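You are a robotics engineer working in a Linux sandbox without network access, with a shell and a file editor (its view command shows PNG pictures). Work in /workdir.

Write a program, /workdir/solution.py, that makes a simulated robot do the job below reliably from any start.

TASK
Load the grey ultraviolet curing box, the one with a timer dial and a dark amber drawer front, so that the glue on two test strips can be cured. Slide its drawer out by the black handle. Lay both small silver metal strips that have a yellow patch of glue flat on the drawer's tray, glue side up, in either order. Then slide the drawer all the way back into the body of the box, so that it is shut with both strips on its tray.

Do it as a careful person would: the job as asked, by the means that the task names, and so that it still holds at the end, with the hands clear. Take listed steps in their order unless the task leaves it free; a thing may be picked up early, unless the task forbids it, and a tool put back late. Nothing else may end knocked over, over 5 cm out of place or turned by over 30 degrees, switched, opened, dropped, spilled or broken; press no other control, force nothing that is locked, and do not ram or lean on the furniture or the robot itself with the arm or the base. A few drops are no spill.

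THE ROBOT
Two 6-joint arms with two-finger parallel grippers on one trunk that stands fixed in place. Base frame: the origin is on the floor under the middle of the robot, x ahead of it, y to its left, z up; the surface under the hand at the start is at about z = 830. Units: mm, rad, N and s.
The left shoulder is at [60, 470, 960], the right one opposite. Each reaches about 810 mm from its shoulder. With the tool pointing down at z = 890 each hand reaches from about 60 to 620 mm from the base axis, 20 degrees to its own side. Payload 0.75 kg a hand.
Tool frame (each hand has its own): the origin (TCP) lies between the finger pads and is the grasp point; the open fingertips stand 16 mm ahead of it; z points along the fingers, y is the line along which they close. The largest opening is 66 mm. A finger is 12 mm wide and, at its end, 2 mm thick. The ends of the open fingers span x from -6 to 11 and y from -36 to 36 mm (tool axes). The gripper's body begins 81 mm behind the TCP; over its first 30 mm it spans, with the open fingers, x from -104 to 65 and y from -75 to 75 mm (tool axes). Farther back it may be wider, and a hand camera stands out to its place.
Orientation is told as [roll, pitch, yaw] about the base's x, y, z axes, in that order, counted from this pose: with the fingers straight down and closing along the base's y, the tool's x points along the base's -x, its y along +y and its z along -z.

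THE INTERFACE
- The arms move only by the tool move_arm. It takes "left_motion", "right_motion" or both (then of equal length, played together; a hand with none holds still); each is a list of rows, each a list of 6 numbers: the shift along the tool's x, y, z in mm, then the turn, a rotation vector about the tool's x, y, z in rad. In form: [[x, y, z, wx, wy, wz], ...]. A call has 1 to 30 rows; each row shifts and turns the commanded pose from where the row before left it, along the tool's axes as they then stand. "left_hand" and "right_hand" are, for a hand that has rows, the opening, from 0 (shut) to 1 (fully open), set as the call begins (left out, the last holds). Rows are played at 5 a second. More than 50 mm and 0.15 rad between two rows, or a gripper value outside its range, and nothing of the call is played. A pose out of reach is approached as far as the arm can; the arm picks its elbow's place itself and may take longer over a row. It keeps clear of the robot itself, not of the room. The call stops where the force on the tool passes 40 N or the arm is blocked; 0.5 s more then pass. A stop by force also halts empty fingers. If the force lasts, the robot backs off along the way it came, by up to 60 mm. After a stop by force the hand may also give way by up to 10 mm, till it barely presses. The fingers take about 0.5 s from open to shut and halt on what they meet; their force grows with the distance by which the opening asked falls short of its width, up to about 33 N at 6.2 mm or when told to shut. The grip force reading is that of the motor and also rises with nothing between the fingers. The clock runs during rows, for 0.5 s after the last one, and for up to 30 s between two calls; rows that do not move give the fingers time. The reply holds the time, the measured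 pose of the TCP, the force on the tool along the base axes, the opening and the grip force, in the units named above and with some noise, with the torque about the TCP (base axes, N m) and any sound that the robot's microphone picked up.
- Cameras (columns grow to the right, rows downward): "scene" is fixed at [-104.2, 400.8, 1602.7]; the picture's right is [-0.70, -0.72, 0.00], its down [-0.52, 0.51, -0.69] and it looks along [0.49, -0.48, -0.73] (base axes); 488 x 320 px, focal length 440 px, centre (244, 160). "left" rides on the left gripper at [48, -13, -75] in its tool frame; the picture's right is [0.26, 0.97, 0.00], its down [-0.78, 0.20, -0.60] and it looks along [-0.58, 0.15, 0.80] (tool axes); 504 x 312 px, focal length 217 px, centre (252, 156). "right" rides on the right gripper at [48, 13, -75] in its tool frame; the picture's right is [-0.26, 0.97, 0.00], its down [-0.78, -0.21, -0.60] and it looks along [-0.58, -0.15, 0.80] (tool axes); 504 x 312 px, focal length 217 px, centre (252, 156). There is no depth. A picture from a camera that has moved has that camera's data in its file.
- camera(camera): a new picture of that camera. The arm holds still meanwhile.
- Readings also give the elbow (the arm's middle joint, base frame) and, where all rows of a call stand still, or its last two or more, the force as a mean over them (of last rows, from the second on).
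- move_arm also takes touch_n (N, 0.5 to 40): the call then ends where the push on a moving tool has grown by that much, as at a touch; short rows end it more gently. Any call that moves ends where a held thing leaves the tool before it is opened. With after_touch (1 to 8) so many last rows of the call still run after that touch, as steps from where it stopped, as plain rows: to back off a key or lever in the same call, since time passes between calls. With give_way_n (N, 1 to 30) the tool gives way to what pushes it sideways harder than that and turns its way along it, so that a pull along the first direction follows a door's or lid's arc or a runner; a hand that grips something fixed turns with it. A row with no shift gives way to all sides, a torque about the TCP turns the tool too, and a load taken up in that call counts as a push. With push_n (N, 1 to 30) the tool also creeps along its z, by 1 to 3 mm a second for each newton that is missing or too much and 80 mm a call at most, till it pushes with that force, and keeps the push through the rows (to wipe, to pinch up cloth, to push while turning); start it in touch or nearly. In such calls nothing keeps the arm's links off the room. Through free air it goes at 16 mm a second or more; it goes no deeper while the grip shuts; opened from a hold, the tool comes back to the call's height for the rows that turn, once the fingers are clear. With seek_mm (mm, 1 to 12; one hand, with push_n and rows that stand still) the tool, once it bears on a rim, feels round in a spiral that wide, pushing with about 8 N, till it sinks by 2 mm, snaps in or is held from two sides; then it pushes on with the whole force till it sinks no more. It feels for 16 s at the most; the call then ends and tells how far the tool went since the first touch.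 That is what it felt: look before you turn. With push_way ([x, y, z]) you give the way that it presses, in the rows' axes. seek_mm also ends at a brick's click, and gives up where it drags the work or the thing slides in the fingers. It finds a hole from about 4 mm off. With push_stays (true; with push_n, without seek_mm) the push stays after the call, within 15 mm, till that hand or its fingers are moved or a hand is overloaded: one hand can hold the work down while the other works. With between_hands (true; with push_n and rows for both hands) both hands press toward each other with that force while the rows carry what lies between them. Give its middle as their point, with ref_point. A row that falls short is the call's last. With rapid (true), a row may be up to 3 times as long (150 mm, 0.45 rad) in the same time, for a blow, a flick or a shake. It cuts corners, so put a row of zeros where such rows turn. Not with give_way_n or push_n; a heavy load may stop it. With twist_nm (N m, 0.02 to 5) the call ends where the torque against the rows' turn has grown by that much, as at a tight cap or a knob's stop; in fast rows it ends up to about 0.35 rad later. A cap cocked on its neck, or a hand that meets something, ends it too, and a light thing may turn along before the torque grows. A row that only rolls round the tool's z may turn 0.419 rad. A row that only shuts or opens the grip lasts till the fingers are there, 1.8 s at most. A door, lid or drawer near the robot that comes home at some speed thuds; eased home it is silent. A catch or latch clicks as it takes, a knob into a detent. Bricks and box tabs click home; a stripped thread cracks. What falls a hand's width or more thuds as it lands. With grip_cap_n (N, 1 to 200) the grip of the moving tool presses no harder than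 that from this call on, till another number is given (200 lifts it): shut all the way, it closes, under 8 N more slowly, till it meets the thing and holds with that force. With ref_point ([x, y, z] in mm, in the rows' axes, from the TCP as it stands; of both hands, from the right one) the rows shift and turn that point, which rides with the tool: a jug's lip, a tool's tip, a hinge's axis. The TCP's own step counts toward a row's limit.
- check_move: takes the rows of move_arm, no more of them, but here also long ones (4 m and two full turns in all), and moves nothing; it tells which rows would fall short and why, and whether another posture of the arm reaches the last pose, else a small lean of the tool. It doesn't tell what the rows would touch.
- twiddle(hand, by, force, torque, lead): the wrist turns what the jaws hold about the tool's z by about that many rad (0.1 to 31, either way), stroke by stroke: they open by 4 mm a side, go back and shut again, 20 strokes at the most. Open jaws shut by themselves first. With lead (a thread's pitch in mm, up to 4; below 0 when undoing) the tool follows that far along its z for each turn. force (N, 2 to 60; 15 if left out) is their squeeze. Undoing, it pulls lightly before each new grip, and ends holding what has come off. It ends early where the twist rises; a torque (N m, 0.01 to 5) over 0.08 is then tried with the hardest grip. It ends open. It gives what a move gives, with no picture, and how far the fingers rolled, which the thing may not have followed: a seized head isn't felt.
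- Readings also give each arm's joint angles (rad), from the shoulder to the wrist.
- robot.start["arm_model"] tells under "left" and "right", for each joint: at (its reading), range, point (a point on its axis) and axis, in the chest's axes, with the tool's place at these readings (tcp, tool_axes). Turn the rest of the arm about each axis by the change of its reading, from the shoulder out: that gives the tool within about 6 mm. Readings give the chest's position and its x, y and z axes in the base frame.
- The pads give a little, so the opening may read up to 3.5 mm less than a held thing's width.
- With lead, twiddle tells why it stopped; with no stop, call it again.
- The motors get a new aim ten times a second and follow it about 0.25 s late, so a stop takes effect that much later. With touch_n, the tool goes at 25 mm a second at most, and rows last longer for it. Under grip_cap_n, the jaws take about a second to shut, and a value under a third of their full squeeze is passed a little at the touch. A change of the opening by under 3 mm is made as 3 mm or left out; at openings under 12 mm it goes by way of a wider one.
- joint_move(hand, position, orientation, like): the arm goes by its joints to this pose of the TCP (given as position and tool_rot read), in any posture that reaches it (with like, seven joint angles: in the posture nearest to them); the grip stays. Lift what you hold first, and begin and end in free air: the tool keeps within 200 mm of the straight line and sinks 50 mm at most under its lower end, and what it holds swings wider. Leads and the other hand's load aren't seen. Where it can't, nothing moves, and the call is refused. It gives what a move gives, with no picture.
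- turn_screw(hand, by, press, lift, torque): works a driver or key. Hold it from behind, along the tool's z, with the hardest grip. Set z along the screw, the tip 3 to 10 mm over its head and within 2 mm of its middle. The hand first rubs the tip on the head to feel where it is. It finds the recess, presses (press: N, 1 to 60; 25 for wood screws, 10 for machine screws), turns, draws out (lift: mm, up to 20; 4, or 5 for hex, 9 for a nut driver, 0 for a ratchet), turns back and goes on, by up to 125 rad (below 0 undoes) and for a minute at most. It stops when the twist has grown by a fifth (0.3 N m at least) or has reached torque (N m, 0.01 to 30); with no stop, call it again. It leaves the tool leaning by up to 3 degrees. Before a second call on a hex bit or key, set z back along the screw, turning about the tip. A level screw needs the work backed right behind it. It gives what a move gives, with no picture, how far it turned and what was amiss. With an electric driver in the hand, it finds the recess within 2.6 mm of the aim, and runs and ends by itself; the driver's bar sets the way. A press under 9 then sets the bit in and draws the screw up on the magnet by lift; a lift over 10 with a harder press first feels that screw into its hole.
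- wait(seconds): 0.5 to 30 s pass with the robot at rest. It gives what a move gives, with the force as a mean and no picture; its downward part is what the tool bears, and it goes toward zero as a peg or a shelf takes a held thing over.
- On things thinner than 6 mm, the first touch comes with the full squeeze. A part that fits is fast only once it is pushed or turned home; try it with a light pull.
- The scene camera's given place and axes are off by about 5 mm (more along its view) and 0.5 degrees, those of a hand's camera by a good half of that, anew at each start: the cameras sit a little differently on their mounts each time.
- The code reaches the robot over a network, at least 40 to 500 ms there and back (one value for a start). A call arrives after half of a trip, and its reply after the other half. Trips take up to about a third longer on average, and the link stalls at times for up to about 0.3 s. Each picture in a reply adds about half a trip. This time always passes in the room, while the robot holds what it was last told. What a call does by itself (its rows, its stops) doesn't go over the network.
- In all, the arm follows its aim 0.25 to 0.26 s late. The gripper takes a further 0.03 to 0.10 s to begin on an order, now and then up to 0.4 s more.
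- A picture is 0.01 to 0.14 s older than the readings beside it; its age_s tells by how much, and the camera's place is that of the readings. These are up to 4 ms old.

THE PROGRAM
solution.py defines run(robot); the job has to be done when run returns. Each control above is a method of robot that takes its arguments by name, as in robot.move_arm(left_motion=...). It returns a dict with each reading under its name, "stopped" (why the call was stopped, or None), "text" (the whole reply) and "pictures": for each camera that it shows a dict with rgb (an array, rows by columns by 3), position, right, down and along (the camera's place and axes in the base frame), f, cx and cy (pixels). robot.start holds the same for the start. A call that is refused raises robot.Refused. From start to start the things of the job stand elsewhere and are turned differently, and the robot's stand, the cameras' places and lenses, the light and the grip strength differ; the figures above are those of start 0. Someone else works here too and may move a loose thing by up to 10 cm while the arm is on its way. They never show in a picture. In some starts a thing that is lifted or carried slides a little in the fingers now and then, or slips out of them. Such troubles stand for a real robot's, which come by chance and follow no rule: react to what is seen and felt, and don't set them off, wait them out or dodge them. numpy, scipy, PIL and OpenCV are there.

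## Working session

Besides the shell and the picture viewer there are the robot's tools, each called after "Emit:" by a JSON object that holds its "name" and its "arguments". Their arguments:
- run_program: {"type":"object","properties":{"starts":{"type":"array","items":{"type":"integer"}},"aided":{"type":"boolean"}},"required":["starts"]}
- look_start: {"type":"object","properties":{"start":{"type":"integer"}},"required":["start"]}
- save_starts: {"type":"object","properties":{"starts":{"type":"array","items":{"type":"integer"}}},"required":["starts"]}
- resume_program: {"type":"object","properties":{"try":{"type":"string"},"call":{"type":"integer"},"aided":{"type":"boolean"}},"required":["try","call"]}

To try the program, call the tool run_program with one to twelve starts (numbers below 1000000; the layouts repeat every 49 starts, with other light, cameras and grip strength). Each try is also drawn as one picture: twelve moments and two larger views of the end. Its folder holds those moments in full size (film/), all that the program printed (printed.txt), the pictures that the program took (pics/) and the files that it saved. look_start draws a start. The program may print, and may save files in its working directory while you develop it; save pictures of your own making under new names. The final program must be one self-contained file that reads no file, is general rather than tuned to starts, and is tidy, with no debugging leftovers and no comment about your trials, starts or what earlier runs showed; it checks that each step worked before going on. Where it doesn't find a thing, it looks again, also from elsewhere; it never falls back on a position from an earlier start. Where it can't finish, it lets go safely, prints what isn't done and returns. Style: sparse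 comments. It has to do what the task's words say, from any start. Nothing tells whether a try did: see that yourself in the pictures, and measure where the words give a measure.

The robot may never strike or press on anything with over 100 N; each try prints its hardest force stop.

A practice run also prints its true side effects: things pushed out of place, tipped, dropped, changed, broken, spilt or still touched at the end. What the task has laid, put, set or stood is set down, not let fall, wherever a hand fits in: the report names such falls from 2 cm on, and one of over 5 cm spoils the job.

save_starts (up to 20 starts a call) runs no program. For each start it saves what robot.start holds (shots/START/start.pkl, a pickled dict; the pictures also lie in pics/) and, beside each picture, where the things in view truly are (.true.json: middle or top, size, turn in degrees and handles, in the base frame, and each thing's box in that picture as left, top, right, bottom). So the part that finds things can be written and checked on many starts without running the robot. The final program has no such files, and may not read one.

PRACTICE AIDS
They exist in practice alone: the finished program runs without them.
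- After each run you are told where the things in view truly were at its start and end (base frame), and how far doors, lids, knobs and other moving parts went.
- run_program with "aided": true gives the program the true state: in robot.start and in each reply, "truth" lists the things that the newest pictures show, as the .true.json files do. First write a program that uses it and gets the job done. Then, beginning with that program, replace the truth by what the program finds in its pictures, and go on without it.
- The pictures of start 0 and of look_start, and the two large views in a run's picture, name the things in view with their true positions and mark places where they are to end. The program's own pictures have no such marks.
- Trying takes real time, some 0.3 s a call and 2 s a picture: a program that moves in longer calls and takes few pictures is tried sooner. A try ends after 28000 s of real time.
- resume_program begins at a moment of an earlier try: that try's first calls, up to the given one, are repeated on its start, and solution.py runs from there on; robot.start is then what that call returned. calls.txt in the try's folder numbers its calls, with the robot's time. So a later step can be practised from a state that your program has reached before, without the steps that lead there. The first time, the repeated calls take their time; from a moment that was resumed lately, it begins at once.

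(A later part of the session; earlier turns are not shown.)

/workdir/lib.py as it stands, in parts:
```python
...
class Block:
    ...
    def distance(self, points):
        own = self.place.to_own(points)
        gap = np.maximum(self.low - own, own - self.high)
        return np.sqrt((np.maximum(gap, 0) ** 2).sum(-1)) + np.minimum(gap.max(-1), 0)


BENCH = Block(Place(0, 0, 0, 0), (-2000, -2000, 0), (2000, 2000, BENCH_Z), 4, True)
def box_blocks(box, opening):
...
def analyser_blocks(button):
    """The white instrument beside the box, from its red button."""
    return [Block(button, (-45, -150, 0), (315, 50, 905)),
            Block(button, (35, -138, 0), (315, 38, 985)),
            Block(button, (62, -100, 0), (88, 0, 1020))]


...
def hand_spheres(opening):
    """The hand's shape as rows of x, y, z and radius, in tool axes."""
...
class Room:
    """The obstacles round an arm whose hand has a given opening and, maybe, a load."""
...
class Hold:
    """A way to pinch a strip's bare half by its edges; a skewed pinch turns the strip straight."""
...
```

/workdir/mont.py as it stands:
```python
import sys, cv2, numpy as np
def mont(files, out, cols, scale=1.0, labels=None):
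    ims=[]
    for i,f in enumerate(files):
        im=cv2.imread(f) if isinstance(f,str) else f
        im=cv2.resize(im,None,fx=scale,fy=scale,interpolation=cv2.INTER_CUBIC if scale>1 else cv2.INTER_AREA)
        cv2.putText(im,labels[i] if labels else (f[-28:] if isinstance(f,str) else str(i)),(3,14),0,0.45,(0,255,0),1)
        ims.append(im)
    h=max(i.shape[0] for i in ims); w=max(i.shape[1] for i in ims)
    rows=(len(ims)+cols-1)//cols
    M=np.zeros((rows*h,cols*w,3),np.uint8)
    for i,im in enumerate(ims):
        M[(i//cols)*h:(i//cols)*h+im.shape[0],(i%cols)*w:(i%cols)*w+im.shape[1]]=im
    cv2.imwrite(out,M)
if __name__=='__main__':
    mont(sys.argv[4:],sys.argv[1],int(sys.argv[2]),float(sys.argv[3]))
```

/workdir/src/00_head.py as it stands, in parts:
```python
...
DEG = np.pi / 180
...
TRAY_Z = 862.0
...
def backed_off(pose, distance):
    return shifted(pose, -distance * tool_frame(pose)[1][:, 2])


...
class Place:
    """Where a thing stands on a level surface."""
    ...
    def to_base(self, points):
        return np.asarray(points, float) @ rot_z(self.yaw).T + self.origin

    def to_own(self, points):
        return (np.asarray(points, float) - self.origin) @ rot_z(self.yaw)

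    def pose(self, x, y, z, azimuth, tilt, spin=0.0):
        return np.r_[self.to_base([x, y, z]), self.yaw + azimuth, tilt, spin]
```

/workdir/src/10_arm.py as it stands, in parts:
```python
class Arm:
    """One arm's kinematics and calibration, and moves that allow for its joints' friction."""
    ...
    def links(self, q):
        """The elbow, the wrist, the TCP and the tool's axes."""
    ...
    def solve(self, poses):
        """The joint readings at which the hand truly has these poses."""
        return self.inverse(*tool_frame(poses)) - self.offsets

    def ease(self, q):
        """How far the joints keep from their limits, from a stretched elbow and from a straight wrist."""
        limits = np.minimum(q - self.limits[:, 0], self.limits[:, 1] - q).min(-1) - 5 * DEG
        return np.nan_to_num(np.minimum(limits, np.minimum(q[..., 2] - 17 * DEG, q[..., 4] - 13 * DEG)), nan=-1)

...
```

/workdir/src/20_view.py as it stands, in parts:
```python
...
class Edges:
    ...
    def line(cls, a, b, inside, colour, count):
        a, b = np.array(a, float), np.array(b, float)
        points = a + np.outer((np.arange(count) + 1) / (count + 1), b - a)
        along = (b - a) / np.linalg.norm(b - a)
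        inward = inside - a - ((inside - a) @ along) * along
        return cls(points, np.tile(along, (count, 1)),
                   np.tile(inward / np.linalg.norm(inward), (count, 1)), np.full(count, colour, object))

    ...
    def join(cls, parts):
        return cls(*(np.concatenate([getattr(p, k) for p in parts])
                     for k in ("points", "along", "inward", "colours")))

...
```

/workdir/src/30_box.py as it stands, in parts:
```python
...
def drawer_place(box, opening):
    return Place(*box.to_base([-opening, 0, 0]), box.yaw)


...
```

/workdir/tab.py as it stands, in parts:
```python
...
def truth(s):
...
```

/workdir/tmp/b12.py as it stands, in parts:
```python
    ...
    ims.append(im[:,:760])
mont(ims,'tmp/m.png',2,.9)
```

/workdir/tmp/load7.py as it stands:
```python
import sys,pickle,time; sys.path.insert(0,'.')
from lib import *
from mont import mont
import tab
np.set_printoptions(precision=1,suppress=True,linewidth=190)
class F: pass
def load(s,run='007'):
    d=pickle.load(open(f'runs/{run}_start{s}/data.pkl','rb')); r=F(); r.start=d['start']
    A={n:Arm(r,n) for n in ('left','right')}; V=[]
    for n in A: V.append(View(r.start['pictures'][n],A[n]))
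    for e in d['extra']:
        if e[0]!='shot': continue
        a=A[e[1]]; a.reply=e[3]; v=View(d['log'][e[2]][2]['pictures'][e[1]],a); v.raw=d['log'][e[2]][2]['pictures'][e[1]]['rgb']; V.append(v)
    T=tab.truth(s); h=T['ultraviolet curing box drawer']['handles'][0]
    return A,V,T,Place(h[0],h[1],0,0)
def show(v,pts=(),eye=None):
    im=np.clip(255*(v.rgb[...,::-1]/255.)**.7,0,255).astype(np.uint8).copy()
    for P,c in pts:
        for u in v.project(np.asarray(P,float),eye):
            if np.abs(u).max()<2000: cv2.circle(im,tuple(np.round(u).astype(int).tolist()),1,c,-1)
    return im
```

```bash
cd /workdir && cat src/40_strip.py src/50_room.py src/60_plan.py; cat tmp/c1.py; cat tab.py
```

```text
# A strip's own x runs along it, toward the glue.
STRIP_CORNERS = np.array([(x, y, 0.0) for x in (-40, 40) for y in (-12.5, 12.5)])
GLUE = np.array([20.3, 0.0, 6.5])
GOOD_FIT = 0.6


def slab_outline(eye, x0, x1, half, z0, z1, colour, counts):
    """The outline of a flat block: its lower edge on the sides that face the eye, else its upper."""
    corners = np.array([(x0, -half, 0), (x1, -half, 0), (x1, half, 0), (x0, half, 0)])
    facing = (eye[1] < -half, eye[0] > x1, eye[1] > half, eye[0] < x0)
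    parts = []
    for a, b, near, count in zip(corners, np.roll(corners, -1, 0), facing, counts):
        lift = np.array([0, 0, z0 if near else z1])
        parts.append(Edges.line(a + lift, b + lift, corners.mean(0) + lift, colour, count))
    return Edges.join(parts)


def strip_edges(eye, shade, glue_top=7.8):
    """The outlines of the bare half and of the glue, for an eye in the strip's own axes."""
    return Edges.join([slab_outline(eye, -40, 3, 12.5, 1.5, 3.1, shade, (9, 0, 9, 6)),
                       slab_outline(eye, 4.9, 35.7, 11.5, 4.2, glue_top, "yellow", (6, 5, 6, 5))])


def patches(view, colour, threshold, z, widths, lengths):
    """The middles of coloured patches that would be of this size if they lay at this height."""
    eye = view.camera()
    for blob in view.blobs(colour, threshold, least=8):
        points = view.on_level(blob, z, eye)
        if not np.isnan(points).any():
            width, length = np.sqrt(12 * np.linalg.eigvalsh(np.cov(points[:, :2].T)).clip(0))
            if widths[0] < width < widths[1] and lengths[0] < length < lengths[1]:
                yield points.mean(0)


def glue_patches(view, level):
    return list(patches(view, "glue", 0.075, level + GLUE[2], (11, 42), (20, 62)))


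def fit_strip(view, guess, shade, radii):
    """Fits a strip's outline from a guess: its place and how well its edges fit, from 0 to 1."""
    eye = view.camera()
    own_eye = guess.to_own(eye[0])
    thin, thick = (strip_edges(own_eye, shade, top) for top in (6.7, 8.9))

    def points(x):
        return Place(*x[:4]).to_base(thin.points + x[4] * (thick.points - thin.points))

    start = x = np.array([guess.x, guess.y, guess.z, guess.yaw, 0.5])
    for radius in radii:
        match = view.match(replace(thin.placed(Place(*x[:4])), points=points(x)), eye, radius, least=0.02)
        prior = radius / 4 / np.array([8, 8, 1.0, 0.15, 0.3])
        x = robust_fit(lambda v: np.r_[view.misfit(points(v), match, eye), (v - start) * prior], x, radius / 4)
    good = match[0].copy()
    good[good] = np.abs(view.misfit(points(x), match, eye)) < 1.3
    seen = ~view.covered(view.project(points(x), eye))
    bare, glue = seen & (thin.colours == shade), seen & (thin.colours != shade)
    if bare.sum() < 14 or glue.sum() < 13 or abs(x[2] - guess.z) > 10:
        return Place(*x[:4]), 0.0
    return Place(*x[:4]), min(good[bare].mean(), good[glue].mean())


def strip_at(view, patch, level):
    """The strip whose glue is at this point, and how well it fits. The tray may be lighter than it."""
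    eye = view.camera()
    guesses = []
    for yaw, shade in itertools.product(np.arange(0, 360, 8) * DEG, ("light", "dark")[:1 + (level > BENCH_Z)]):
        place = Place(*(patch - GLUE[0] * heading(yaw))[:2], level, yaw)
        edges = strip_edges(place.to_own(eye[0]), shade).placed(place)
        guesses.append((view.contrast(edges, eye, 3.5, 0.08), place, shade))
    picked = []
    for _, place, shade in sorted(guesses, key=lambda g: -g[0]):
        if len(picked) < 4 and all(abs(wrap(place.yaw - p.yaw)) > 0.4 or s != shade for p, s in picked):
            picked.append((place, shade))
    radii = np.maximum(np.round(np.array([6, 3, 1.5]) * view.focal / np.linalg.norm(patch - eye[0])), 2)
    return max((fit_strip(view, place, shade, radii) for place, shade in picked), key=lambda fit: fit[1])


@dataclass
class Block:
    """An obstacle in a place's own axes, with the room to leave round it. Supports may be touched."""
    place: Place
    low: tuple
    high: tuple
    margin: float = 9.0
    support: bool = False

    def distance(self, points):
        own = self.place.to_own(points)
        gap = np.maximum(self.low - own, own - self.high)
        return np.sqrt((np.maximum(gap, 0) ** 2).sum(-1)) + np.minimum(gap.max(-1), 0)


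BENCH = Block(Place(0, 0, 0, 0), (-2000, -2000, 0), (2000, 2000, BENCH_Z), 4, True)


def box_blocks(box, opening):
    drawer = drawer_place(box, opening)
    return [Block(box, (36, -160, 0), (340, 160, 1060)),
            Block(box, (20, -122, 980), (40, -78, 1024)),
            Block(drawer, (29, -154, 0), (37, 154, 936)),
            Block(drawer, (-5, -55, 884), (30, 55, 896)),
            Block(drawer, (37, -148, 0), (300, 148, TRAY_Z), 6, True)]


def analyser_blocks(button):
    """The white instrument beside the box, from its red button."""
    return [Block(button, (-45, -150, 0), (315, 50, 905)),
            Block(button, (35, -138, 0), (315, 38, 985)),
            Block(button, (62, -100, 0), (88, 0, 1020))]


def strip_block(strip):
    return Block(strip, (-40, -12.5, -5), (40, 12.5, 10), 2)


def hand_spheres(opening):
    """The hand's shape as rows of x, y, z and radius, in tool axes."""
    finger = [(-1, 1, 16, 0), (8, 1, 16, 0), (-4, 3, 4, 1), (11, 3, 4, 1), (-9, 4, -10, 3), (14, 10, -10, 3),
              (-16, 8, -32, 5), (20, 6, -32, 5), (14, 24, -32, 5), (-25, 8, -57, 6), (-25, 38, -60, 6),
              (30, 8, -52, 6), (28, 38, -55, 6)]
    fingers = [(x, side * (opening / 2 + y), z, r) for x, y, z, r in finger for side in (-1, 1)]
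    rail = itertools.product((-32, 32), range(-75, 76, 25), (-81, -111), [6])
    cameras = [*itertools.product((-106, -70), (-23, 0, 23), (-74, -120), [6]),
               *itertools.product([66], (-30, 0, 30), (-79, -105), [6])]
    return np.array([*fingers, *rail, *cameras, (0, 0, -135, 50), (0, 0, -168, 48), (0, 0, -200, 52)], float)


class Room:
    """The obstacles round an arm whose hand has a given opening and, maybe, a load."""

    def __init__(self, arm, blocks, opening, load=None):
        self.arm, self.blocks, self.loaded = arm, blocks, load is not None
        self.spheres = hand_spheres(opening)
        if self.loaded:
            self.spheres = np.vstack([self.spheres, np.c_[load, np.zeros(len(load))]])

    def gaps(self, poses):
        """The room left at each pose: beside things and joint limits, and over supports."""
        q = self.arm.solve(poses)
        beside = 1.5 * self.arm.ease(q) / DEG
        over = np.zeros(len(q))
        near = beside > -15
        elbow, wrist, tcp, axes = self.arm.links(q[near] + self.arm.offsets)
        forearm = wrist[:, None] + np.linspace(0.12, 0.8, 6)[:, None] * (elbow - wrist)[:, None]
        points = np.concatenate([tcp[:, None] + self.spheres[:, :3] @ np.swapaxes(axes, 1, 2), forearm], 1)
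        radii = np.r_[self.spheres[:, 3], np.full(6, 46)]
        over[near] = np.inf
        for block in self.blocks:
            gaps = over if block.support else beside
            gaps[near] = np.minimum(gaps[near], (block.distance(points) - radii).min(1) - block.margin)
        return beside, over

    def clearance(self, poses):
        return np.minimum(*self.gaps(np.array(poses)))

    def in_sight(self, eye, points):
        """Whether nothing stands between an eye and each point."""
        rays = points[:, None] + np.linspace(0.03, 1, 70)[:, None] * (eye - points)[:, None]
        return np.all([(block.distance(rays) > 0).all(1) for block in self.blocks if block.margin > 2], 0)

    def detours(self, start, goal):
        """Poses to go by: high ones for an empty hand, low ones of the same tilt for a loaded hand."""
        random = np.random.default_rng(0)
        poses = start + random.uniform(-0.1, 1.1, (500, 1)).clip(0, 1) * (goal - start)
        poses[:, [0, 1, 3]] += random.normal(size=(500, 3)) * random.uniform(0, 1, (500, 1)) * [110, 110, 0.9]
        if self.loaded:
            poses[:, 2] = random.choice([start[2], goal[2]], 500)
        else:
            poses[:, 2] += random.uniform(0, 200, 500)
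            poses[::2, 4] = random.uniform(0, 55, 250) * DEG
        return poses

    def route(self, start, goal):
        """The corners of a free way between two poses, or None."""
        ends = self.clearance([start, goal]).clip(-12, 0) - 1

        def roomy(poses):
            need = np.minimum(ends[0] + 0.12 * span(poses, start), ends[1] + 0.12 * span(poses, goal))
            return self.clearance(poses) >= need.clip(max=1 if self.loaded else 14)

        def passable(a, b):
            poses = np.vstack([a, between(a, b, 14)])
            return np.abs(np.diff(self.arm.solve(poses), axis=0)).max() < 0.3 and roomy(poses).all()

        if passable(start, goal):
            return [goal]
        vias = self.detours(start, goal)
        vias = sorted(vias[roomy(vias)], key=lambda v: span(start, v) + span(v, goal))
        firsts, lasts = [], []
        for via in vias[:60] + vias[60::3]:
            first, last = passable(start, via), passable(via, goal)
            if first and last:
                return [via, goal]
            firsts += [via] * bool(first)
            lasts += [via] * bool(last)
        pairs = sorted(itertools.product(firsts, lasts), key=lambda p: span(start, p[0]) + span(*p) + span(p[1], goal))
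        return next(([a, b, goal] for a, b in pairs[:60] + pairs[60:1200:10] if passable(a, b)), None)

    def viewpoints(self, points, distance, tilts, earlier):
        """Poses from which the hand's camera sees these points, best first; unlike the earlier ones."""
        target = points.mean(0)
        turns = np.array([0, 25, -25, 50, -50, 80, -80, 110]) * DEG
        poses = np.array([np.r_[target, self.arm.bearing(target) + turn, tilt * DEG, 0]
                          for turn in turns for tilt in tilts])
        rays = tool_frame(poses)[1] @ (TIP - self.arm.camera_at)
        rays /= np.linalg.norm(rays, axis=1, keepdims=True)
        scored = []
        for reach in (1.0, 1.35, 1.8):
            moved = poses - np.c_[reach * distance * rays, np.zeros((len(poses), 3))]
            for pose, ray, gap in zip(moved, rays, self.clearance(moved)):
                if gap > 8:
                    tcp, axes = tool_frame(pose)
                    eye = tcp + axes @ self.arm.camera_at, axes @ self.arm.camera_axes
                    seen = ~self.arm.open_view.covered(self.arm.open_view.project(points, eye))
                    likeness = sum(np.exp(-np.sum((ray - other) ** 2) / 0.12) for other in earlier)
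                    scored.append((100 * (seen & self.in_sight(eye[0], points)).mean() - 50 * likeness - 15 * reach
                                   - 8 * pose[4] - 0.015 * span(pose, self.arm.pose), pose, ray))
        return [entry[1:] for entry in sorted(scored, key=lambda entry: -entry[0])]


TILTS = np.array([0, 12, 24, 34, 42, 49]) * DEG
SKEWS = np.array([0, 12, -12, 28, -28, 45, -45]) * DEG
HOVER = 50.0
RELEASE_OPENING = 38.0


@dataclass
class Hold:
    """A way to pinch a strip's bare half by its edges; a skewed pinch turns the strip straight."""
    reverse: bool
    tilt: float
    skew: float = 0.0

    @property
    def opening(self):
        return 46 + 20 * abs(self.skew)

    def pose(self, arm, strip):
        """The pose with the fingertips on the surface that the strip lies on."""
        point = strip.to_base([-22 if self.reverse or self.skew else -18, 0, 0])
        bearing = arm.bearing(point)
        azimuth = bearing + wrap(strip.yaw + np.pi * self.reverse + self.skew - bearing)
        return np.r_[point + np.sin(self.tilt) * (6 * heading(azimuth) + [0, 0, 4.75]), azimuth, self.tilt, 0]

    def load(self, arm):
        """The held strip's edges in tool axes."""
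        tcp, axes = tool_frame(replace(self, skew=0).pose(arm, Place(0, 0, 0, 0)))
        return (np.array([(x, y, 0) for x in np.linspace(-46, 46, 5) for y in (-12.5, 12.5)]) - tcp) @ axes


@dataclass
class Transfer:
    strip: Place
    target: Place
    hold: Hold


def hold_scores(arm, blocks, places, skew=0.0, opening=None):
    """How roomy each hold is, by place, direction and tilt; minus infinity where it cannot be."""
    holds = [Hold(reverse, tilt, skew) for reverse in (False, True) for tilt in TILTS]
    poses = np.array([hold.pose(arm, place) for place in places for hold in holds])
    hovers = poses - np.c_[HOVER * tool_frame(poses)[1][..., 2], np.zeros((len(poses), 3))]
    room = Room(arm, blocks, opening or holds[0].opening)
    scores = np.full(len(poses), 25.0)
    for stage in (raised(poses, 6.5), hovers, raised(poses, 18)):
        left = scores >= 0
        beside, over = room.gaps(stage[left])
        scores[left] = np.where(over >= 0, np.minimum(scores[left], beside), -1)
    scores = np.where(scores >= 0, scores, -np.inf).reshape(len(places), 2, len(TILTS))
    return scores - 4 * TILTS - [[0], [3]] - 18 * abs(skew)


def tray_room(drawer, strip):
    """How far a strip keeps inside the rim of the tray's open part."""
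    corners = drawer.to_own(strip.to_base(STRIP_CORNERS))
    return min(corners[:, 0].min() - 40, 230 - corners[:, 0].max(), 138 - np.abs(corners[:, 1]).max())


def apart(places, others):
    """The distances between the middle lines of strips."""
    a, b = (np.array([p.to_base([(x, 0, 0) for x in (-36, -12, 12, 36)])[:, :2] for p in group])
            for group in (places, others))
    return np.linalg.norm(a[:, None, :, None] - b[None, :, None], axis=-1).min((2, 3))


def tray_spots(arm, blocks, drawer, partner):
    """Places on the tray with their holds' scores; with a partner, room is kept for a second strip."""
    places = [Place(*drawer.to_base([x, y, TRAY_Z]), drawer.yaw + yaw * DEG + back)
              for x in range(90, 181, 15) for y in (-76, -62, -40, -10)
              for yaw in range(15, 121, 15) for back in (0, np.pi)]
    places = [place for place in places if tray_room(drawer, place) > 20]
    scores = hold_scores(arm, blocks, places, opening=RELEASE_OPENING + 4)
    scores += np.array([min(tray_room(drawer, place), 45) - 20 for place in places])[:, None, None] * 0.6
    if partner:
        scores += 0.7 * np.where(apart(places, places) > 44, scores.max((1, 2)), -np.inf).max(1)[:, None, None]
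    return places, scores


def bench_spots(arm, blocks, box):
    """Places on the bench beside the open drawer, with their holds' scores."""
    side = np.sign(box.to_own(arm.shoulder)[1])
    places = [Place(*box.to_base([x, side * y, BENCH_Z]), box.yaw - side * yaw * DEG + back)
              for x in (-135, -95, -55, -15) for y in (215, 250, 285, 320)
              for yaw in range(0, 121, 20) for back in (0, np.pi)]
    edges = np.array([place.to_base(STRIP_CORNERS + [0, 0, 3]) for place in places])
    free = np.all([block.distance(edges).min(1) > 22 for block in blocks if block is not BENCH], 0)
    places = [place for place, ok in zip(places, free) if ok]
    return places, hold_scores(arm, blocks, places)


def carry_ends(arm, transfer, rise=0.0):
    """Where a carry begins and ends: just clear of the surfaces, so that a slip is no fall."""
    ends = []
    for hold, place in ((transfer.hold, transfer.strip), (replace(transfer.hold, skew=0), transfer.target)):
        on_tray = place.z > (BENCH_Z + TRAY_Z) / 2
        ends.append(hold.pose(arm, replace(place, z=rise + (TRAY_Z + 11 if on_tray else BENCH_Z + 17))))
    return ends


def best_transfer(arm, blocks, strip, places, scores, skews):
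    """The best-scoring way to bring a strip to one of the places that has a free path, or None."""
    grasps = np.array([hold_scores(arm, blocks, [strip], skew)[0] for skew in skews])
    ways = np.array([np.linalg.norm(place.origin - strip.origin) for place in places])
    total = grasps[:, None] + scores - 0.02 * ways[:, None, None]
    for _ in range(12):
        if not np.isfinite(total).any():
            break
        k, place, reverse, tilt = np.unravel_index(total.argmax(), total.shape)
        transfer = Transfer(strip, places[place], Hold(bool(reverse), TILTS[tilt], skews[k]))
        if Room(arm, blocks, 25, transfer.hold.load(arm)).route(*carry_ends(arm, transfer)):
            return transfer
        total[:, place, reverse, tilt] = -np.inf
        total[k, :, reverse, tilt] -= 8
    return None
from load7 import *
from multiprocessing import Pool
def desc(t,box):
    if t is None: return None
    o=box.to_own(t.target.origin); return 'r%d t%d k%d ->(%d,%d,%d)'%(t.hold.reverse,round(np.degrees(t.hold.tilt)),round(np.degrees(t.hold.skew)),o[0],o[1],round(np.degrees(t.target.yaw)))
def one(s):
    t0=time.time(); r=F(); r.start=pickle.load(open(f'shots/{s}/start.pkl','rb')); R=Arm(r,'right')
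    T=tab.truth(s); h=T['ultraviolet curing box drawer']['handles'][0]; box=Place(h[0],h[1],0,0); an=Place(h[0]+5,h[1]-450,0,0)
    S=[Place(*c['centre'][:2],830,np.radians(c['yaw'])) for c in T['coupons']]
    base=lambda d:[BENCH]+box_blocks(box,d)+analyser_blocks(an); dr=drawer_place(box,199); out=[]; first=[]
    for i,st in enumerate(S):
        bl=base(199)+[strip_block(o) for o in S if o is not st]*(i==0)+[strip_block(o) for o in first]
        P,sc=tray_spots(R,bl,dr,i==0); t=best_transfer(R,bl,st,P,sc,SKEWS[:3]); txt=desc(t,box)
        if t is None:
            B,bs=bench_spots(R,bl,box); onward=(bs+sc.max(0)).max((1,2)); b0=base(0)+[strip_block(o) for o in S if o is not st]
            t1=best_transfer(R,b0,st,B,bs+onward[:,None,None],SKEWS); txt='VIA '+str(desc(t1,box))
            if t1: t=best_transfer(R,bl,t1.target,P,sc,SKEWS[:1]); txt+=' then '+str(desc(t,box))
        out.append(txt+' [%.0f]'%sc.max())
        if t: first.append(t.target)
    return f'{s} {h[:2]} '+' | '.join(out)+' %.0fs'%(time.time()-t0)
if __name__=='__main__':
    import os; print(os.cpu_count())
    with Pool(4) as p:
        for l in p.imap(one,range(49)): print(l)
import json, pickle, sys, numpy as np, os
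def truth(s):
    T={}
    cs=[]
    for c in ('scene','left','right'):
        for t in json.load(open(f'shots/{s}/pics/000_{c}.true.json'))['things']:
            if t['name']=='glued coupon':
                if not any(np.allclose(t['centre'],u['centre']) for u in cs): cs.append(t)
            else: T[t['name']]=t
    T['coupons']=cs
    return T
if __name__=='__main__':
  for s in range(60):
    d=pickle.load(open(f'shots/{s}/start.pkl','rb'))
    T=truth(s)
    b=T.get('ultraviolet curing box'); dr=T.get('ultraviolet curing box drawer')
    print(s,'box',b and b['centre'],b and b['yaw'],'h',dr and dr['handles'][0],dr and dr['now'],'|',[(c['centre'],c['yaw'],c['size'][2]) for c in T['coupons']],'L',np.round(d['left_position']),'R',np.round(d['right_position']), np.round(d['arm_model']['left']['point'][1][1]), d['chest position'][2], dr and dr['axis'][:2])
```

```bash
cd /workdir && cat exp/dev.py exp/e4.py tmp/load7.py; ls runs | tail -30; ls tmp exp
```

```text
import pickle, time
np.set_printoptions(precision=1, suppress=True, linewidth=190)
class Rec:
    """dev only: records calls"""
    def __init__(s, robot):
        s._r = robot; s.start = robot.start; s.Refused = robot.Refused; s.log = []; s.extra = []
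    def __getattr__(s, name):
        f = getattr(s._r, name)
        def g(**k):
            o = f(**k); s.log.append((name, k, o)); return o
        return g
    def save(s):
        pickle.dump(dict(log=s.log, start=s.start, extra=s.extra), open('data.pkl', 'wb'))
def run(robot):
    r = Rec(robot)
    try: main(r)
    finally: r.save()
def main(r):
    T = {t['name']: t for t in r.start['truth']}
    h = np.array(T['ultraviolet curing box drawer']['handles'][0]); tb = Place(h[0], h[1], 0, 0)
    L, R = arms = [Arm(r, 'left'), Arm(r, 'right')]
    V = []
    for a in arms:
        a.outline_shift = fit_mount(View(r.start['pictures'][a.name], a)); a.mount[:3] = a.outline_shift
    def go(a, p, step=30, tol=None, op=None):
        path = between(a.pose(), p, step)
        if not a.comfortable(a.solve(path)).all(): raise Stuck(f'uncomfortable {p} {np.degrees(a.solve(path))}')
        ok = a.follow(path, op); e = a.tip - p[:3]; n = len(r.log)
        if tol: a.settle(p, tol); print('  go', e, a.tip - p[:3], len(r.log) - n)
    def look(a, tag=None):
        v = View(r.camera(camera=a.name)['pictures'][a.name], a); r.extra.append((tag, v.rgb.astype(np.float16), v.camera(), v.focal, v.hidden)); return v
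    def P(x, y, z, az, t, s=0): return box.pose(x, y, z, az * DEG, t * DEG, s * DEG)
    go(R, np.array([280, -250, 1060, 0, 0, 0.]))
    go(L, np.array([260, 150, 1080, -20 * DEG, 60 * DEG, 0])); V.append(look(L)); box = find_box(V[0]); box = calibrate(box, arms, V)
    go(L, np.array([300, 500, 1080, 0, 0, 0.]))
    for p in [P(-200, -200, 1030, 20, 40), P(-130, -120, 950, 45, 40), P(-150, -150, 950, 75, 25)]:
        go(R, p); V.append(look(R)); print(sight_box(V[-1], box), end=' '); box = calibrate(box, arms, V)
    def strip_truth():
        c = [t for t in r.log[-1][2]['truth'] if t['name'] == 'glued coupon']; return c
    import json
    def see(guess, tag):
        v = look(R, tag); g = min(glue_patches(v, 830) + [np.zeros(3)], key=lambda g: np.linalg.norm(g - guess.to_base(GLUE_MIDDLE)))
        if np.linalg.norm(g - guess.origin) > 70: print(' unseen'); return guess
        p, q = strip_at(v, g, 830); print(' see', guess.to_own(p.origin), np.degrees(wrap(p.yaw - guess.yaw)).round(1), round(q, 2), [(t['centre'], t['yaw']) for t in strip_truth() if np.hypot(t['centre'][0] - p.x, t['centre'][1] - p.y) < 40]); return p
    def touch(p, extra=0):
        go(R, raised(p, 14), 8, 1.5); out = []
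        R.follow(between(raised(p, 14), raised(p, 5), 3), free=False); z = R.tip[2]; lag = z - p[2] - 5
        for d in np.arange(3, -12, -2.):
            R.follow([raised(p, d)], free=False); out.append(np.r_[d, R.tip - p[:3], R.reply['right_contact_force'][2]])
            if z - R.tip[2] < 1 and R.tip[2] - p[2] - d - lag > 2.5 + extra: break
            z = R.tip[2]; lag = min(lag, z - p[2] - d)
        print(' touch', ' '.join('%.0f:(%.1f %.1f %.1f|%.0f)' % tuple(o) for o in out)); return raised(p, d)
    c = min([t for t in r.start['truth'] if t['name'] == 'glued coupon'], key=lambda t: t['centre'][0]); s = Place(*box.to_base(tb.to_own([*c['centre'][:2], 830])), c['yaw'] * DEG)
    go(R, P(-150, -250, 1000, 20, 20))
    def gp(s, tilt, skew=0):
        flip = np.cos(s.yaw - .7) < 0
        az = wrap(s.yaw + np.pi * flip - .7) + .7 + skew * DEG
        p = np.r_[s.to_base([-22 if flip else -15, 0, 0]), az, tilt * DEG, 0]; p[2] = s.z + 4.75 * np.sin(tilt * DEG); return p
    for tilt, skew in ((10, 0), (48, 0), (25, 30), (25, -45), (25, 55)):
        print('tilt', tilt, 'skew', skew)
        go(R, backed_off(gp(s, tilt, skew), 50), op=46 if not skew else 60); s = see(s, 'hover'); p = gp(s, tilt, skew)
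        touch(p); print(' width', R.grip(0), R.reply['right_grasp_force']); look(R, 'held')
        go(R, raised(p, 18), 6, 2); print(' lifted', R.width); look(R, 'lifted'); print(' ', [(t['centre'], t['yaw']) for t in strip_truth()])
        p[3] = 30 * DEG; p[:2] = box.to_base([-90, -190, 0])[:2]
        go(R, raised(p, 18), 12, 2); touch(p); R.grip(44); go(R, backed_off(p, 50), 12)
        s = see(Place(*(p[:2] + 18 * heading(p[3])[:2]), 830, p[3]), 'after')
    for tilt, press in ((28, 0), (28, 4)):
        print('drag', press)
        p = gp(s, tilt, 60); p[2] += 3.5; go(R, backed_off(p, 50), op=0); p = touch(p, press); press = 0
        q = shifted(raised(p, -press), -40 * heading(p[3])); R.follow(between(raised(p, -press), q, 6), free=False); print(' dragged', R.tip - q[:3], R.reply['right_contact_force'], q[:3] - p[:3])
        go(R, raised(q, 40), 10); go(R, backed_off(raised(q, 40), 30), op=50); s = see(s, 'dragged')
import sys,pickle,time; sys.path.insert(0,'.')
from lib import *
from mont import mont
import tab
np.set_printoptions(precision=1,suppress=True,linewidth=190)
class F: pass
def load(s,run='007'):
    d=pickle.load(open(f'runs/{run}_start{s}/data.pkl','rb')); r=F(); r.start=d['start']
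    A={n:Arm(r,n) for n in ('left','right')}; V=[]
    for n in A: V.append(View(r.start['pictures'][n],A[n]))
    for e in d['extra']:
        if e[0]!='shot': continue
        a=A[e[1]]; a.reply=e[3]; v=View(d['log'][e[2]][2]['pictures'][e[1]],a); v.raw=d['log'][e[2]][2]['pictures'][e[1]]['rgb']; V.append(v)
    T=tab.truth(s); h=T['ultraviolet curing box drawer']['handles'][0]
    return A,V,T,Place(h[0],h[1],0,0)
def show(v,pts=(),eye=None):
    im=np.clip(255*(v.rgb[...,::-1]/255.)**.7,0,255).astype(np.uint8).copy()
    for P,c in pts:
        for u in v.project(np.asarray(P,float),eye):
            if np.abs(u).max()<2000: cv2.circle(im,tuple(np.round(u).astype(int).tolist()),1,c,-1)
    return im
002_start1
005_start0
006_start0
007_start0
007_start13
007_start27
007_start35
007_start4
007_start9
008_start5
009_start5
010_start5
011_start15
012_start15
013_start15
exp:
dev.py
e1.py
e2.py
e3.py
e4.py
kin.py
lib0.py
vis.py

tmp:
a1.py
a10.py
a11.py
a12.py
a12b.py
a2.py
a3.py
a4.py
a5.py
a6.py
a7.py
a8.py
a9.py
b1.py
b10.py
b11.py
b12.py
b2.py
b3.py
b4.py
b5.py
b6.py
b7.py
b8.py
b9.py
c1.py
cal.pkl
fit0.pkl
fit1.pkl
load7.py
m.png
m2.png
```

View /workdir/start0/pics/000_scene.png

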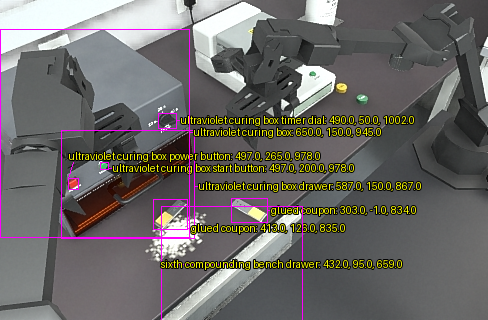

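```bash
cd /workdir && cat > tmp/c2.py <<'EOF'
from load7 import *
for s in range(49):
    T=tab.truth(s); h=T['ultraviolet curing box drawer']['handles'][0]
    print(s,h[:2],' '.join('(%d,%d,%d|R%d L%d)'%(c['centre'][0]-h[0],c['centre'][1]-h[1],c['yaw'],np.hypot(c['centre'][0]-60,c['centre'][1]+470),np.hypot(c['centre'][0]-60,c['centre'][1]-470)) for c in T['coupons']))
r=F(); r.start=pickle.load(open(f'shots/0/start.pkl','rb')); R=Arm(r,'right'); print(R.lengths,R.shoulder,np.degrees(R.limits))
im=np.full((1000,1000,3),255,np.uint8)
def px(p): return (int(500-1.2*(p[1]+150)),int(600-1.2*p[0]))
cv2.rectangle(im,px((40,-160)),px((340,160)),(0,0,0),1); cv2.rectangle(im,px((-170,-150)),px((40,150)),(0,0,255),1); cv2.rectangle(im,px((-40,-600)),px((320,-400)),(0,0,0),1)
for s in range(49):
    T=tab.truth(s); h=T['ultraviolet curing box drawer']['handles'][0]
    for c in T['coupons']:
        p=Place(c['centre'][0]-h[0],c['centre'][1]-h[1],0,np.radians(c['yaw']))
        cv2.line(im,px(p.to_base([-40,0,0])),px(p.to_base([0,0,0])),(128,128,128),3); cv2.line(im,px(p.to_base([40,0,0])),px(p.to_base([0,0,0])),(0,200,230),3)
        cv2.putText(im,str(s),px(p.to_base([-40,0,0])),0,0.4,(255,0,0))
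cv2.imwrite('tmp/m.png',im[150:900,100:1000])
EOF
python tmp/c2.py 2>&1 || (cd /workdir && PYTHONPATH=$PYTHONPATH:tmp python tmp/c2.py)
```

```text
0 [460.0, 150.0] (-157,-151,-169|R528 L529) (-47,-24,101|R692 L492)
1 [460.0, 200.0] (-174,-113,66|R601 L444) (-124,-238,-81|R512 L578)
2 [510.0, 100.0] (-173,-183,-59|R475 L618) (4,-332,99|R512 L836)
3 [460.0, 100.0] (147,-224,132|R647 L807) (237,-251,90|R712 L889)
4 [560.0, 200.0] (-27,-291,54|R606 L733) (76,-324,53|R671 L827)
5 [560.0, 100.0] (11,-238,58|R609 L794) (-128,-282,110|R470 L750)
6 [560.0, 200.0] (-30,-284,12|R608 L726) (102,-320,-155|R696 L842)
7 [460.0, 150.0] (-60,-311,-130|R459 L716) (-10,-219,42|R559 L665)
8 [460.0, 100.0] (-101,-354,113|R368 L783) (32,-327,-76|R495 L820)
9 [510.0, 150.0] (27,-261,75|R597 L751) (55,-359,23|R568 L846)
10 [510.0, 150.0] (-132,-161,160|R558 L576) (-113,-298,-111|R466 L703)
11 [560.0, 150.0] (3,-292,153|R600 L792) (-66,-181,-90|R617 L662)
12 [510.0, 150.0] (-16,-231,-45|R582 L701) (-28,-332,123|R510 L776)
13 [410.0, 150.0] (-125,-220,-114|R458 L585) (187,-239,68|R658 L775)
14 [510.0, 150.0] (-169,-101,-56|R590 L506) (-69,-190,-176|R574 L636)
15 [510.0, 200.0] (-148,-254,122|R514 L604) (-25,-310,75|R556 L719)
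16 [510.0, 150.0] (-176,-215,176|R488 L601) (23,-303,-162|R569 L782)
17 [560.0, 150.0] (-160,-307,-84|R462 L713) (-54,-158,30|R642 L653)
18 [460.0, 150.0] (-149,-286,-40|R417 L655) (-34,-357,9|R450 L769)
19 [510.0, 150.0] (-136,-196,27|R527 L604) (-48,-280,-63|R526 L722)
20 [510.0, 100.0] (-183,-311,103|R371 L731) (-98,-113,155|R576 L597)
21 [460.0, 100.0] (-37,-168,3|R541 L649) (22,-343,-125|R479 L828)
22 [560.0, 150.0] (-128,-182,-75|R574 L624) (-112,-297,76|R504 L728)
23 [560.0, 100.0] (-127,-347,-67|R434 L808) (-56,-133,-100|R622 L670)
24 [510.0, 100.0] (23,-299,16|R545 L819) (191,-210,-40|R735 L864)
25 [510.0, 150.0] (-43,-226,130|R566 L681) (-112,-334,178|R442 L736)
26 [510.0, 200.0] (-91,-201,27|R590 L592) (124,-212,45|R734 L749)
27 [560.0, 150.0] (5,-197,166|R658 L722) (156,-253,-38|R751 L871)
28 [510.0, 150.0] (84,-355,20|R596 L860) (154,-232,17|R717 L818)
29 [460.0, 150.0] (6,-275,-132|R532 L720) (-121,-310,-65|R417 L689)
30 [460.0, 150.0] (-14,-163,145|R598 L618) (13,-296,-169|R524 L741)
31 [460.0, 150.0] (-128,-383,-87|R360 L753) (-67,-185,-90|R547 L604)
32 [510.0, 150.0] (-74,-337,116|R470 L756) (24,-290,-79|R577 L772)
33 [510.0, 150.0] (-24,-328,75|R516 L775) (123,-319,-80|R647 L858)
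34 [560.0, 150.0] (-99,-131,148|R632 L603) (1,-208,-98|R648 L727)
35 [460.0, 200.0] (-124,-136,95|R601 L490) (-1,-331,147|R523 L721)
36 [510.0, 200.0] (-71,-324,-158|R513 L704) (-12,-195,46|R646 L638)
37 [510.0, 100.0] (-148,-204,-178|R474 L648) (95,-292,-173|R611 L857)
38 [560.0, 150.0] (-125,-125,-86|R621 L581) (-68,-256,-80|R564 L720)
39 [460.0, 150.0] (-21,-204,142|R562 L646) (219,-211,175|R741 L815)
40 [510.0, 100.0] (-156,-352,-58|R366 L779) (-16,-194,77|R574 L711)
41 [510.0, 200.0] (55,-232,88|R668 L712) (-133,-211,123|R557 L576)
42 [560.0, 0.0] (-25,-204,128|R544 L824) (114,-245,-76|R653 L942)
43 [560.0, 100.0] (-64,-327,-32|R499 L822) (123,-354,148|R659 L955)
44 [560.0, 200.0] (-103,-199,-151|R615 L614) (-118,-278,26|R547 L668)
45 [460.0, 100.0] (-109,-351,100|R364 L777) (-57,-147,136|R544 L620)
46 [460.0, 150.0] (-165,-368,102|R344 L727) (45,-336,79|R527 L792)
47 [460.0, 200.0] (-57,-353,154|R467 L711) (-91,-176,-79|R582 L542)
48 [410.0, 150.0] (-31,-261,39|R480 L662) (265,-253,-42|R716 L840)
[305.8 300.  199.8] [  60.1 -469.9  960. ] [[-175.   175. ]
 [ -92.8   81.2]
 [  -9.2  166.8]
 [-175.   175. ]
 [-105.   126. ]
 [-175.   175. ]]
```

View /workdir/tmp/m.png

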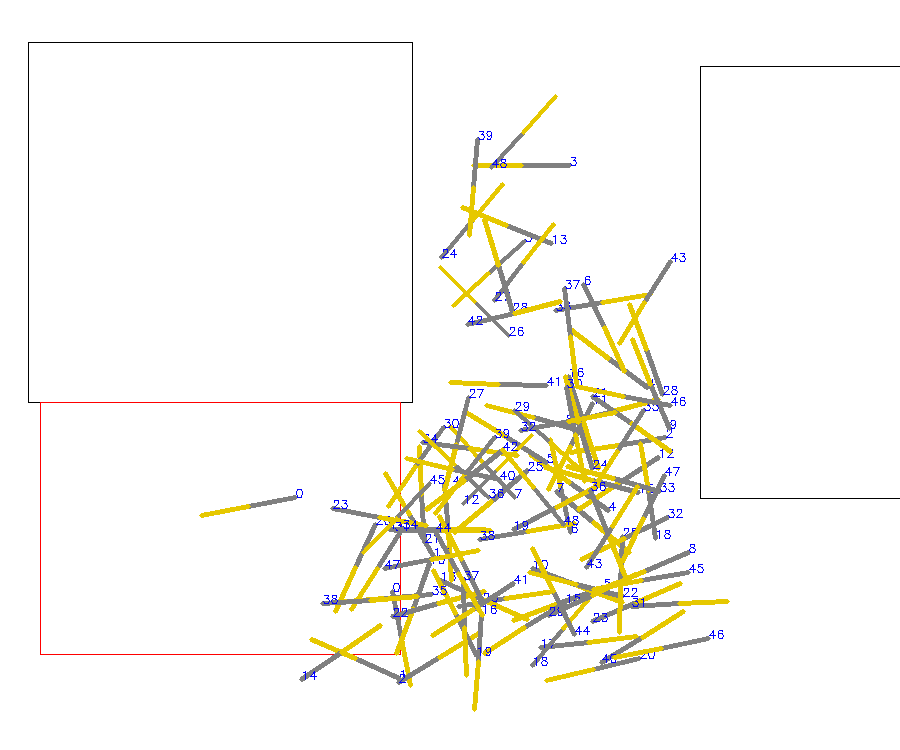

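```bash
cd /workdir && cat > tmp/c3.py <<'EOF'
from load7 import *
r=F(); r.start=pickle.load(open(f'shots/0/start.pkl','rb')); R=Arm(r,'right')
def real(blocks):
    return [replace(b,margin=0) if not b.support else replace(b,margin=0) for b in blocks]
def spheres(opening):
    s=hand_spheres(opening); s=s.copy(); s[26:-3,3]=0; return s
def gaps(room,poses):
    q=room.arm.solve(poses); e=np.degrees(room.arm.ease(q)); q=np.nan_to_num(q)
    elbow,wrist,tcp,axes=room.arm.links(q)
    fore=wrist[:,None]+np.linspace(.12,.8,6)[:,None]*(elbow-wrist)[:,None]
    pts=np.concatenate([tcp[:,None]+room.spheres[:,:3]@np.swapaxes(axes,1,2),fore],1); rad=np.r_[room.spheres[:,3],np.full(6,46)]
    D=np.array([b.distance(pts)-rad+(100*(np.arange(len(rad))<6) if b.support else 0) for b in room.blocks]).transpose(1,0,2)
    return e,D
names=['bench','body','dial','amber','handle','tray','an0','an1','an2']
for s in (3,4,6,9,13,24,26,27,28,33,34,39,42,43,48):
    T=tab.truth(s); h=T['ultraviolet curing box drawer']['handles'][0]; box=Place(h[0],h[1],0,0); an=Place(h[0]+5,h[1]-450,0,0)
    for c in T['coupons']:
        st=Place(*c['centre'][:2],830,np.radians(c['yaw']))
        if st.x-h[0]<0: continue
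        out=[]
        for sk in (0,28,45,55):
            best=(-99,)
            for k in {sk,-sk}:
                H=[Hold(rv,t*DEG,k*DEG) for rv in (0,1) for t in (0,12,24,30,36,42,46,50,54)]
                P=np.array([x.pose(R,st) for x in H]); room=Room(R,real([BENCH]+box_blocks(box,0)+analyser_blocks(an)),0); room.spheres=spheres(min(H[0].opening,60))
                e,D=gaps(room,P); e2,D2=gaps(room,np.array([backed_off(p,50) for p in P])); D[:,0]+=8; D=np.minimum(D,D2); e=np.minimum(e,e2)
                for i,x in enumerate(H):
                    g=D[i].min(); b,n=np.unravel_index(D[i].argmin(),D[i].shape)
                    if e[i]>0 and min(g,8+e[i])>best[0]: best=(min(g,8+e[i]),'r%d t%d k%d g%.0f e%.0f %s#%d'%(x.reverse,np.degrees(x.tilt)+.5,k,g,e[i],names[b],n))
            out.append(best[-1])
            if best[0]>18: break
        print(s,np.round(box.to_own(st.origin)[:2]),c['yaw'],out)
EOF
python tmp/c3.py
```

```text
3 [ 147. -224.] 132.0 [-99, 'r1 t30 k28 g-28 e3 body#53', 'r1 t24 k45 g0 e7 body#53', 'r0 t30 k-55 g13 e6 an1#77']
3 [ 237. -251.] 90.0 [-99, 'r0 t46 k-28 g-44 e1 an1#74', 'r0 t36 k-45 g-5 e3 an1#77', 'r0 t36 k-55 g6 e5 an1#77']
4 [  76. -324.] 53.0 ['r0 t24 k0 g-32 e8 an1#41', 'r0 t24 k-28 g-24 e12 an0#24', 'r0 t24 k-45 g-22 e10 an0#24', 'r0 t54 k-55 g-13 e18 an0#24']
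6 [ 102. -320.] -155.0 ['r1 t42 k0 g-13 e6 an0#40', 'r1 t54 k-28 g12 e2 bench#6', -99, -99]
9 [  27. -261.] 75.0 ['r0 t12 k0 g18 e17 bench#6']
9 [  55. -359.] 23.0 ['r0 t0 k0 g-18 e17 an0#16', 'r0 t54 k-28 g-21 e22 an0#16', 'r0 t50 k-45 g-8 e28 an0#16', 'r0 t36 k-55 g-1 e26 an0#16']
13 [ 187. -239.] 68.0 ['r0 t24 k0 g17 e10 bench#6', 'r0 t24 k-28 g17 e15 bench#6', 'r0 t24 k-45 g17 e15 bench#6', 'r0 t24 k-55 g17 e13 bench#6']
24 [  23. -299.] 16.0 ['r0 t0 k0 g19 e23 bench#6']
24 [ 191. -210.] -40.0 [-99, -99, 'r0 t54 k45 g-34 e3 body#21', 'r0 t54 k55 g-26 e7 body#21']
26 [ 124. -212.] 45.0 ['r0 t42 k0 g14 e6 bench#6', 'r0 t54 k-28 g10 e9 body#21', -99, -99]
27 [   5. -197.] 166.0 ['r1 t54 k0 g12 e2 bench#6', 'r1 t42 k28 g14 e14 body#58', 'r1 t46 k45 g13 e4 bench#6', 'r1 t42 k55 g10 e10 body#58']
27 [ 156. -253.] -38.0 [-99, -99, -99, 'r0 t54 k55 g12 e3 bench#6']
28 [  84. -355.] 20.0 ['r0 t12 k0 g-19 e21 an1#24', 'r0 t0 k28 g-22 e7 an1#40', 'r0 t42 k-45 g-4 e24 an0#24', 'r0 t30 k-55 g0 e20 an1#54']
28 [ 154. -232.] 17.0 ['r0 t42 k0 g14 e9 bench#6', 'r0 t36 k28 g15 e7 bench#6', 'r0 t36 k45 g9 e1 an1#76', 'r0 t46 k55 g-26 e2 an1#75']
33 [ 123. -319.] -80.0 [-99, 'r1 t30 k-28 g-25 e7 an1#67', 'r1 t24 k-45 g-4 e8 an1#67', 'r0 t46 k55 g13 e5 bench#6']
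34 [   1. -208.] -98.0 ['r1 t46 k0 g13 e10 bench#6', 'r1 t42 k-28 g14 e13 bench#6', 'r1 t42 k-45 g14 e9 bench#6', 'r1 t42 k-55 g14 e14 bench#6']
39 [ 219. -211.] 175.0 [-99, -99, -99, -99]
42 [ 114. -245.] -76.0 [-99, 'r1 t36 k-28 g15 e1 bench#6', 'r1 t36 k-45 g15 e12 bench#6', 'r1 t36 k-55 g15 e15 bench#6']
43 [ 123. -354.] 148.0 ['r1 t54 k0 g-2 e4 an0#20', 'r1 t30 k28 g-29 e8 an0#24', 'r1 t42 k45 g-41 e10 an0#24', 'r1 t24 k55 g-49 e3 an1#24']
48 [ 265. -253.] -42.0 [-99, -99, 'r0 t54 k45 g6 e6 body#38', 'r0 t46 k55 g13 e8 body#21']
```

```bash
cd /workdir && tail -22 runs/013_start15/printed.txt; cat > tmp/c4.py <<'EOF'
exec(open('tmp/c3.py').read().split("for s in (3")[0])
for h in ((560,200),(560,150),(510,200),(510,150),(460,100)):
    box=Place(h[0],h[1],0,0); an=Place(h[0]+5,h[1]-450,0,0); dr=drawer_place(box,199)
    room=Room(R,real([BENCH]+box_blocks(box,199)+analyser_blocks(an)),0); room.spheres=spheres(38)
    print(h); xs=range(70,191,15); print('     ',' '.join('%12d'%x for x in xs))
    for y in range(-20,-121,-20):
        row=[]
        for x in xs:
            G=[(a,t) for a in range(0,131,10) for t in (0,12,24,30,36,42,46,50)]
            P=np.array([dr.pose(x,y,TRAY_Z+4.75*np.sin(t*DEG),a*DEG,t*DEG) for a,t in G])
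            e,D=gaps(room,P); e2,D2=gaps(room,np.array([backed_off(p,50) for p in P])); D[:,[0,5]]+=8; D=np.minimum(D,D2); e=np.minimum(e,e2)
            g=D.min((1,2)); ok=(g>8)&(e>0); G=np.array(G)
            row.append('%3d-%3d/%2d-%2d'%(G[ok,0].min(),G[ok,0].max(),G[ok,1].min(),G[ok,1].max()) if ok.any() else ' '*12+'.')
        print('%5d'%y,' '.join(row))
EOF
python tmp/c4.py
```

```text
tilt 25 skew 55
 see [-2.1  4.8 -1.1] 0.5 0.7 [([436.0, 19.0, 834.0], 31.0)]
  go [ 0.9  1.  -0.8] [-0.3  1.1  0.9] 2
 touch 3:(1.3 1.1 7.8|9) 1:(2.3 2.2 8.3|10)
 width 24.2 33.3
  go [ 0.6 -0.7  1.2] [ 0.6 -0.7  1.2] 0
 lifted 24.2
  [([424.0, 9.0, 848.0], 87.0), ([485.0, -110.0, 835.0], 75.0)]
  go [ 1.2 -0.1 -0.2] [ 1.2 -0.1 -0.2] 0
  go [-0.4  0.6 -1.8] [ 0.2 -0.4 -0.7] 1
 touch 3:(1.1 0.5 6.3|8) 1:(1.7 1.2 6.6|10)
 see [-19.   -0.4  -0.6] 1.1 0.78 [([416.0, 8.0, 834.0], 31.0)]
drag 0
  go [ 1.4 -0.3 -1. ] [-0.5  0.6 -0.4] 1
 touch 3:(1.1 -0.2 2.7|6) 1:(1.6 0.2 2.9|8)
 dragged [0.6 0.6 0.1] [14.2, 15.4, -4.3] [  0.8 -40.    0. ]
 see [-6.4 -3.5 -3.2] 2.0 0.93 [([416.0, -3.0, 834.0], 34.0)]
drag 4
  go [ 1.5  0.7 -1.7] [-0.4 -1.2 -0.4] 3
 touch 3:(1.7 1.5 6.3|9) 1:(1.5 1.8 6.0|11) -1:(1.7 2.2 6.2|10) -3:(2.5 3.1 6.4|13)
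 dragged [1.8 6.6 9.7] [10.9, 14.7, -2.2] [  2.2 -39.9   0. ]
 see [-19.  -34.2   1.1] 1.5 0.98 [([419.0, -40.0, 834.0], 34.0)]
(560, 200)
                70           85          100          115          130          145          160          175          190
  -20             .             .             .             .             .             .             .             .             .
  -40             .             .             .             .             .             .             .             .             .
  -60             .             .             .             .             .             .             .             .             .
  -80             .             .             .             .             .             .  70- 70/50-50             .             .
 -100             .             .             .  90- 90/46-50  80- 90/42-50  70- 80/42-50  60- 80/46-50  50- 70/46-50  50- 60/50-50
 -120 110-110/42-50 100-110/50-50 100-100/46-50  80-100/36-50  70- 90/36-50  60- 90/36-50  50- 80/36-50  30- 80/42-50  30- 70/46-50
(560, 150)
                70           85          100          115          130          145          160          175          190
  -20             .             .             .             .             .             .             .             .             .
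  -40             .             .             .             .             .  80- 80/50-50  70- 70/50-50             .             .
  -60             .             .             .             .  90- 90/46-50  80- 80/42-50  70- 80/42-50  50- 60/42-46  50- 50/46-50
  -80             .             .             .  90-100/42-50  90-100/42-50  70- 90/36-50  40- 80/36-50  40- 60/42-50  50- 50/50-50
 -100             .             . 110-110/42-50  90-100/30-50  80-100/30-50  70- 90/30-50  40- 80/30-50  40- 70/42-50  50- 60/50-50
 -120 110-120/36-50 100-120/42-50 100-110/36-50  80-110/24-50  70-100/24-50  40-100/24-50  40- 90/30-50  30- 80/42-50  30- 70/46-50
(510, 200)
                70           85          100          115          130          145          160          175          190
  -20             .             .             .             .             .             .             .             .             .
  -40             .             .             .             .             .             .  70- 70/50-50             .             .
  -60             .             .             .             .  90- 90/46-50  80- 80/46-50  70- 80/46-50  50- 60/46-46  50- 50/50-50
  -80             .             .             .  90-100/42-50  90-100/42-50  70- 90/36-50  70- 80/42-50  40- 60/42-50  50- 50/50-50
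 -100             .             . 110-110/42-50  90-110/30-50  80-100/30-50  70- 90/36-50  40- 80/36-50  40- 70/42-50  50- 60/50-50
 -120 110-120/36-50 100-120/42-50 100-120/36-50  80-110/24-50  70-110/30-50  60-100/30-50  40- 90/30-50  30- 80/42-50  30- 70/46-50
(510, 150)
                70           85          100          115          130          145          160          175          190
  -20             .             .             . 100-100/50-50  90- 90/46-50  80- 80/42-50  70- 70/42-50  50- 60/42-46  50- 50/46-50
  -40             .             . 110-110/46-50 100-100/42-50  90- 90/42-50  70- 80/36-50  40- 70/36-50  40- 60/42-46  40- 50/42-50
  -60             . 120-120/46-50 110-110/36-50 100-100/36-50  90- 90/36-50  70- 90/30-50  40- 80/30-50  30- 60/36-46  30- 50/42-50
  -80 130-130/50-50 120-120/42-50 110-110/30-50  90-110/30-50  80-100/24-50  40- 90/24-50  40- 80/30-50  40- 60/30-50  50- 50/50-50
 -100 130-130/46-50 120-130/42-50 110-120/24-50  90-110/24-50  80-100/24-50  40- 90/24-50  40- 80/24-50  40- 70/42-50  60- 60/50-50
 -120 110-130/30-50 100-130/30-50  10-120/12-50   0-120/12-50  70-110/24-50   0-100/24-50   0- 90/30-50   0- 80/36-50  30- 70/46-50
(460, 100)
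                70           85          100          115          130          145          160          175          190
  -20             . 120-130/30-50 110-120/24-50 100-100/24-50  80- 90/24-50  30- 80/24-50  30- 70/24-50  10- 60/36-46  30- 50/42-46
  -40             . 120-120/46-50 110-110/24-50   0-100/12-50  40- 90/12-50  10- 80/24-50   0- 70/24-50   0- 60/36-46   0- 50/36-46
  -60 130-130/50-50 120-120/42-50   0-110/12-50   0-110/12-50  10-100/12-50   0- 90/12-50   0- 80/24-50   0- 60/30-46  30- 50/42-46
  -80 130-130/50-50   0-120/ 0-50   0-110/12-50   0-120/12-50  30-100/12-50   0- 90/12-50   0- 80/24-50   0- 60/30-46             .
 -100 130-130/46-50   0-130/ 0-50   0-120/ 0-50   0-130/ 0-50  40-100/12-50   0- 90/12-50   0- 80/24-50   0- 70/36-50             .
 -120 110-130/30-50   0-130/ 0-50   0-130/ 0-50   0-130/ 0-50  40-130/ 0-50   0-100/ 0-50   0- 90/30-50   0- 80/36-50  30- 70/46-50
```

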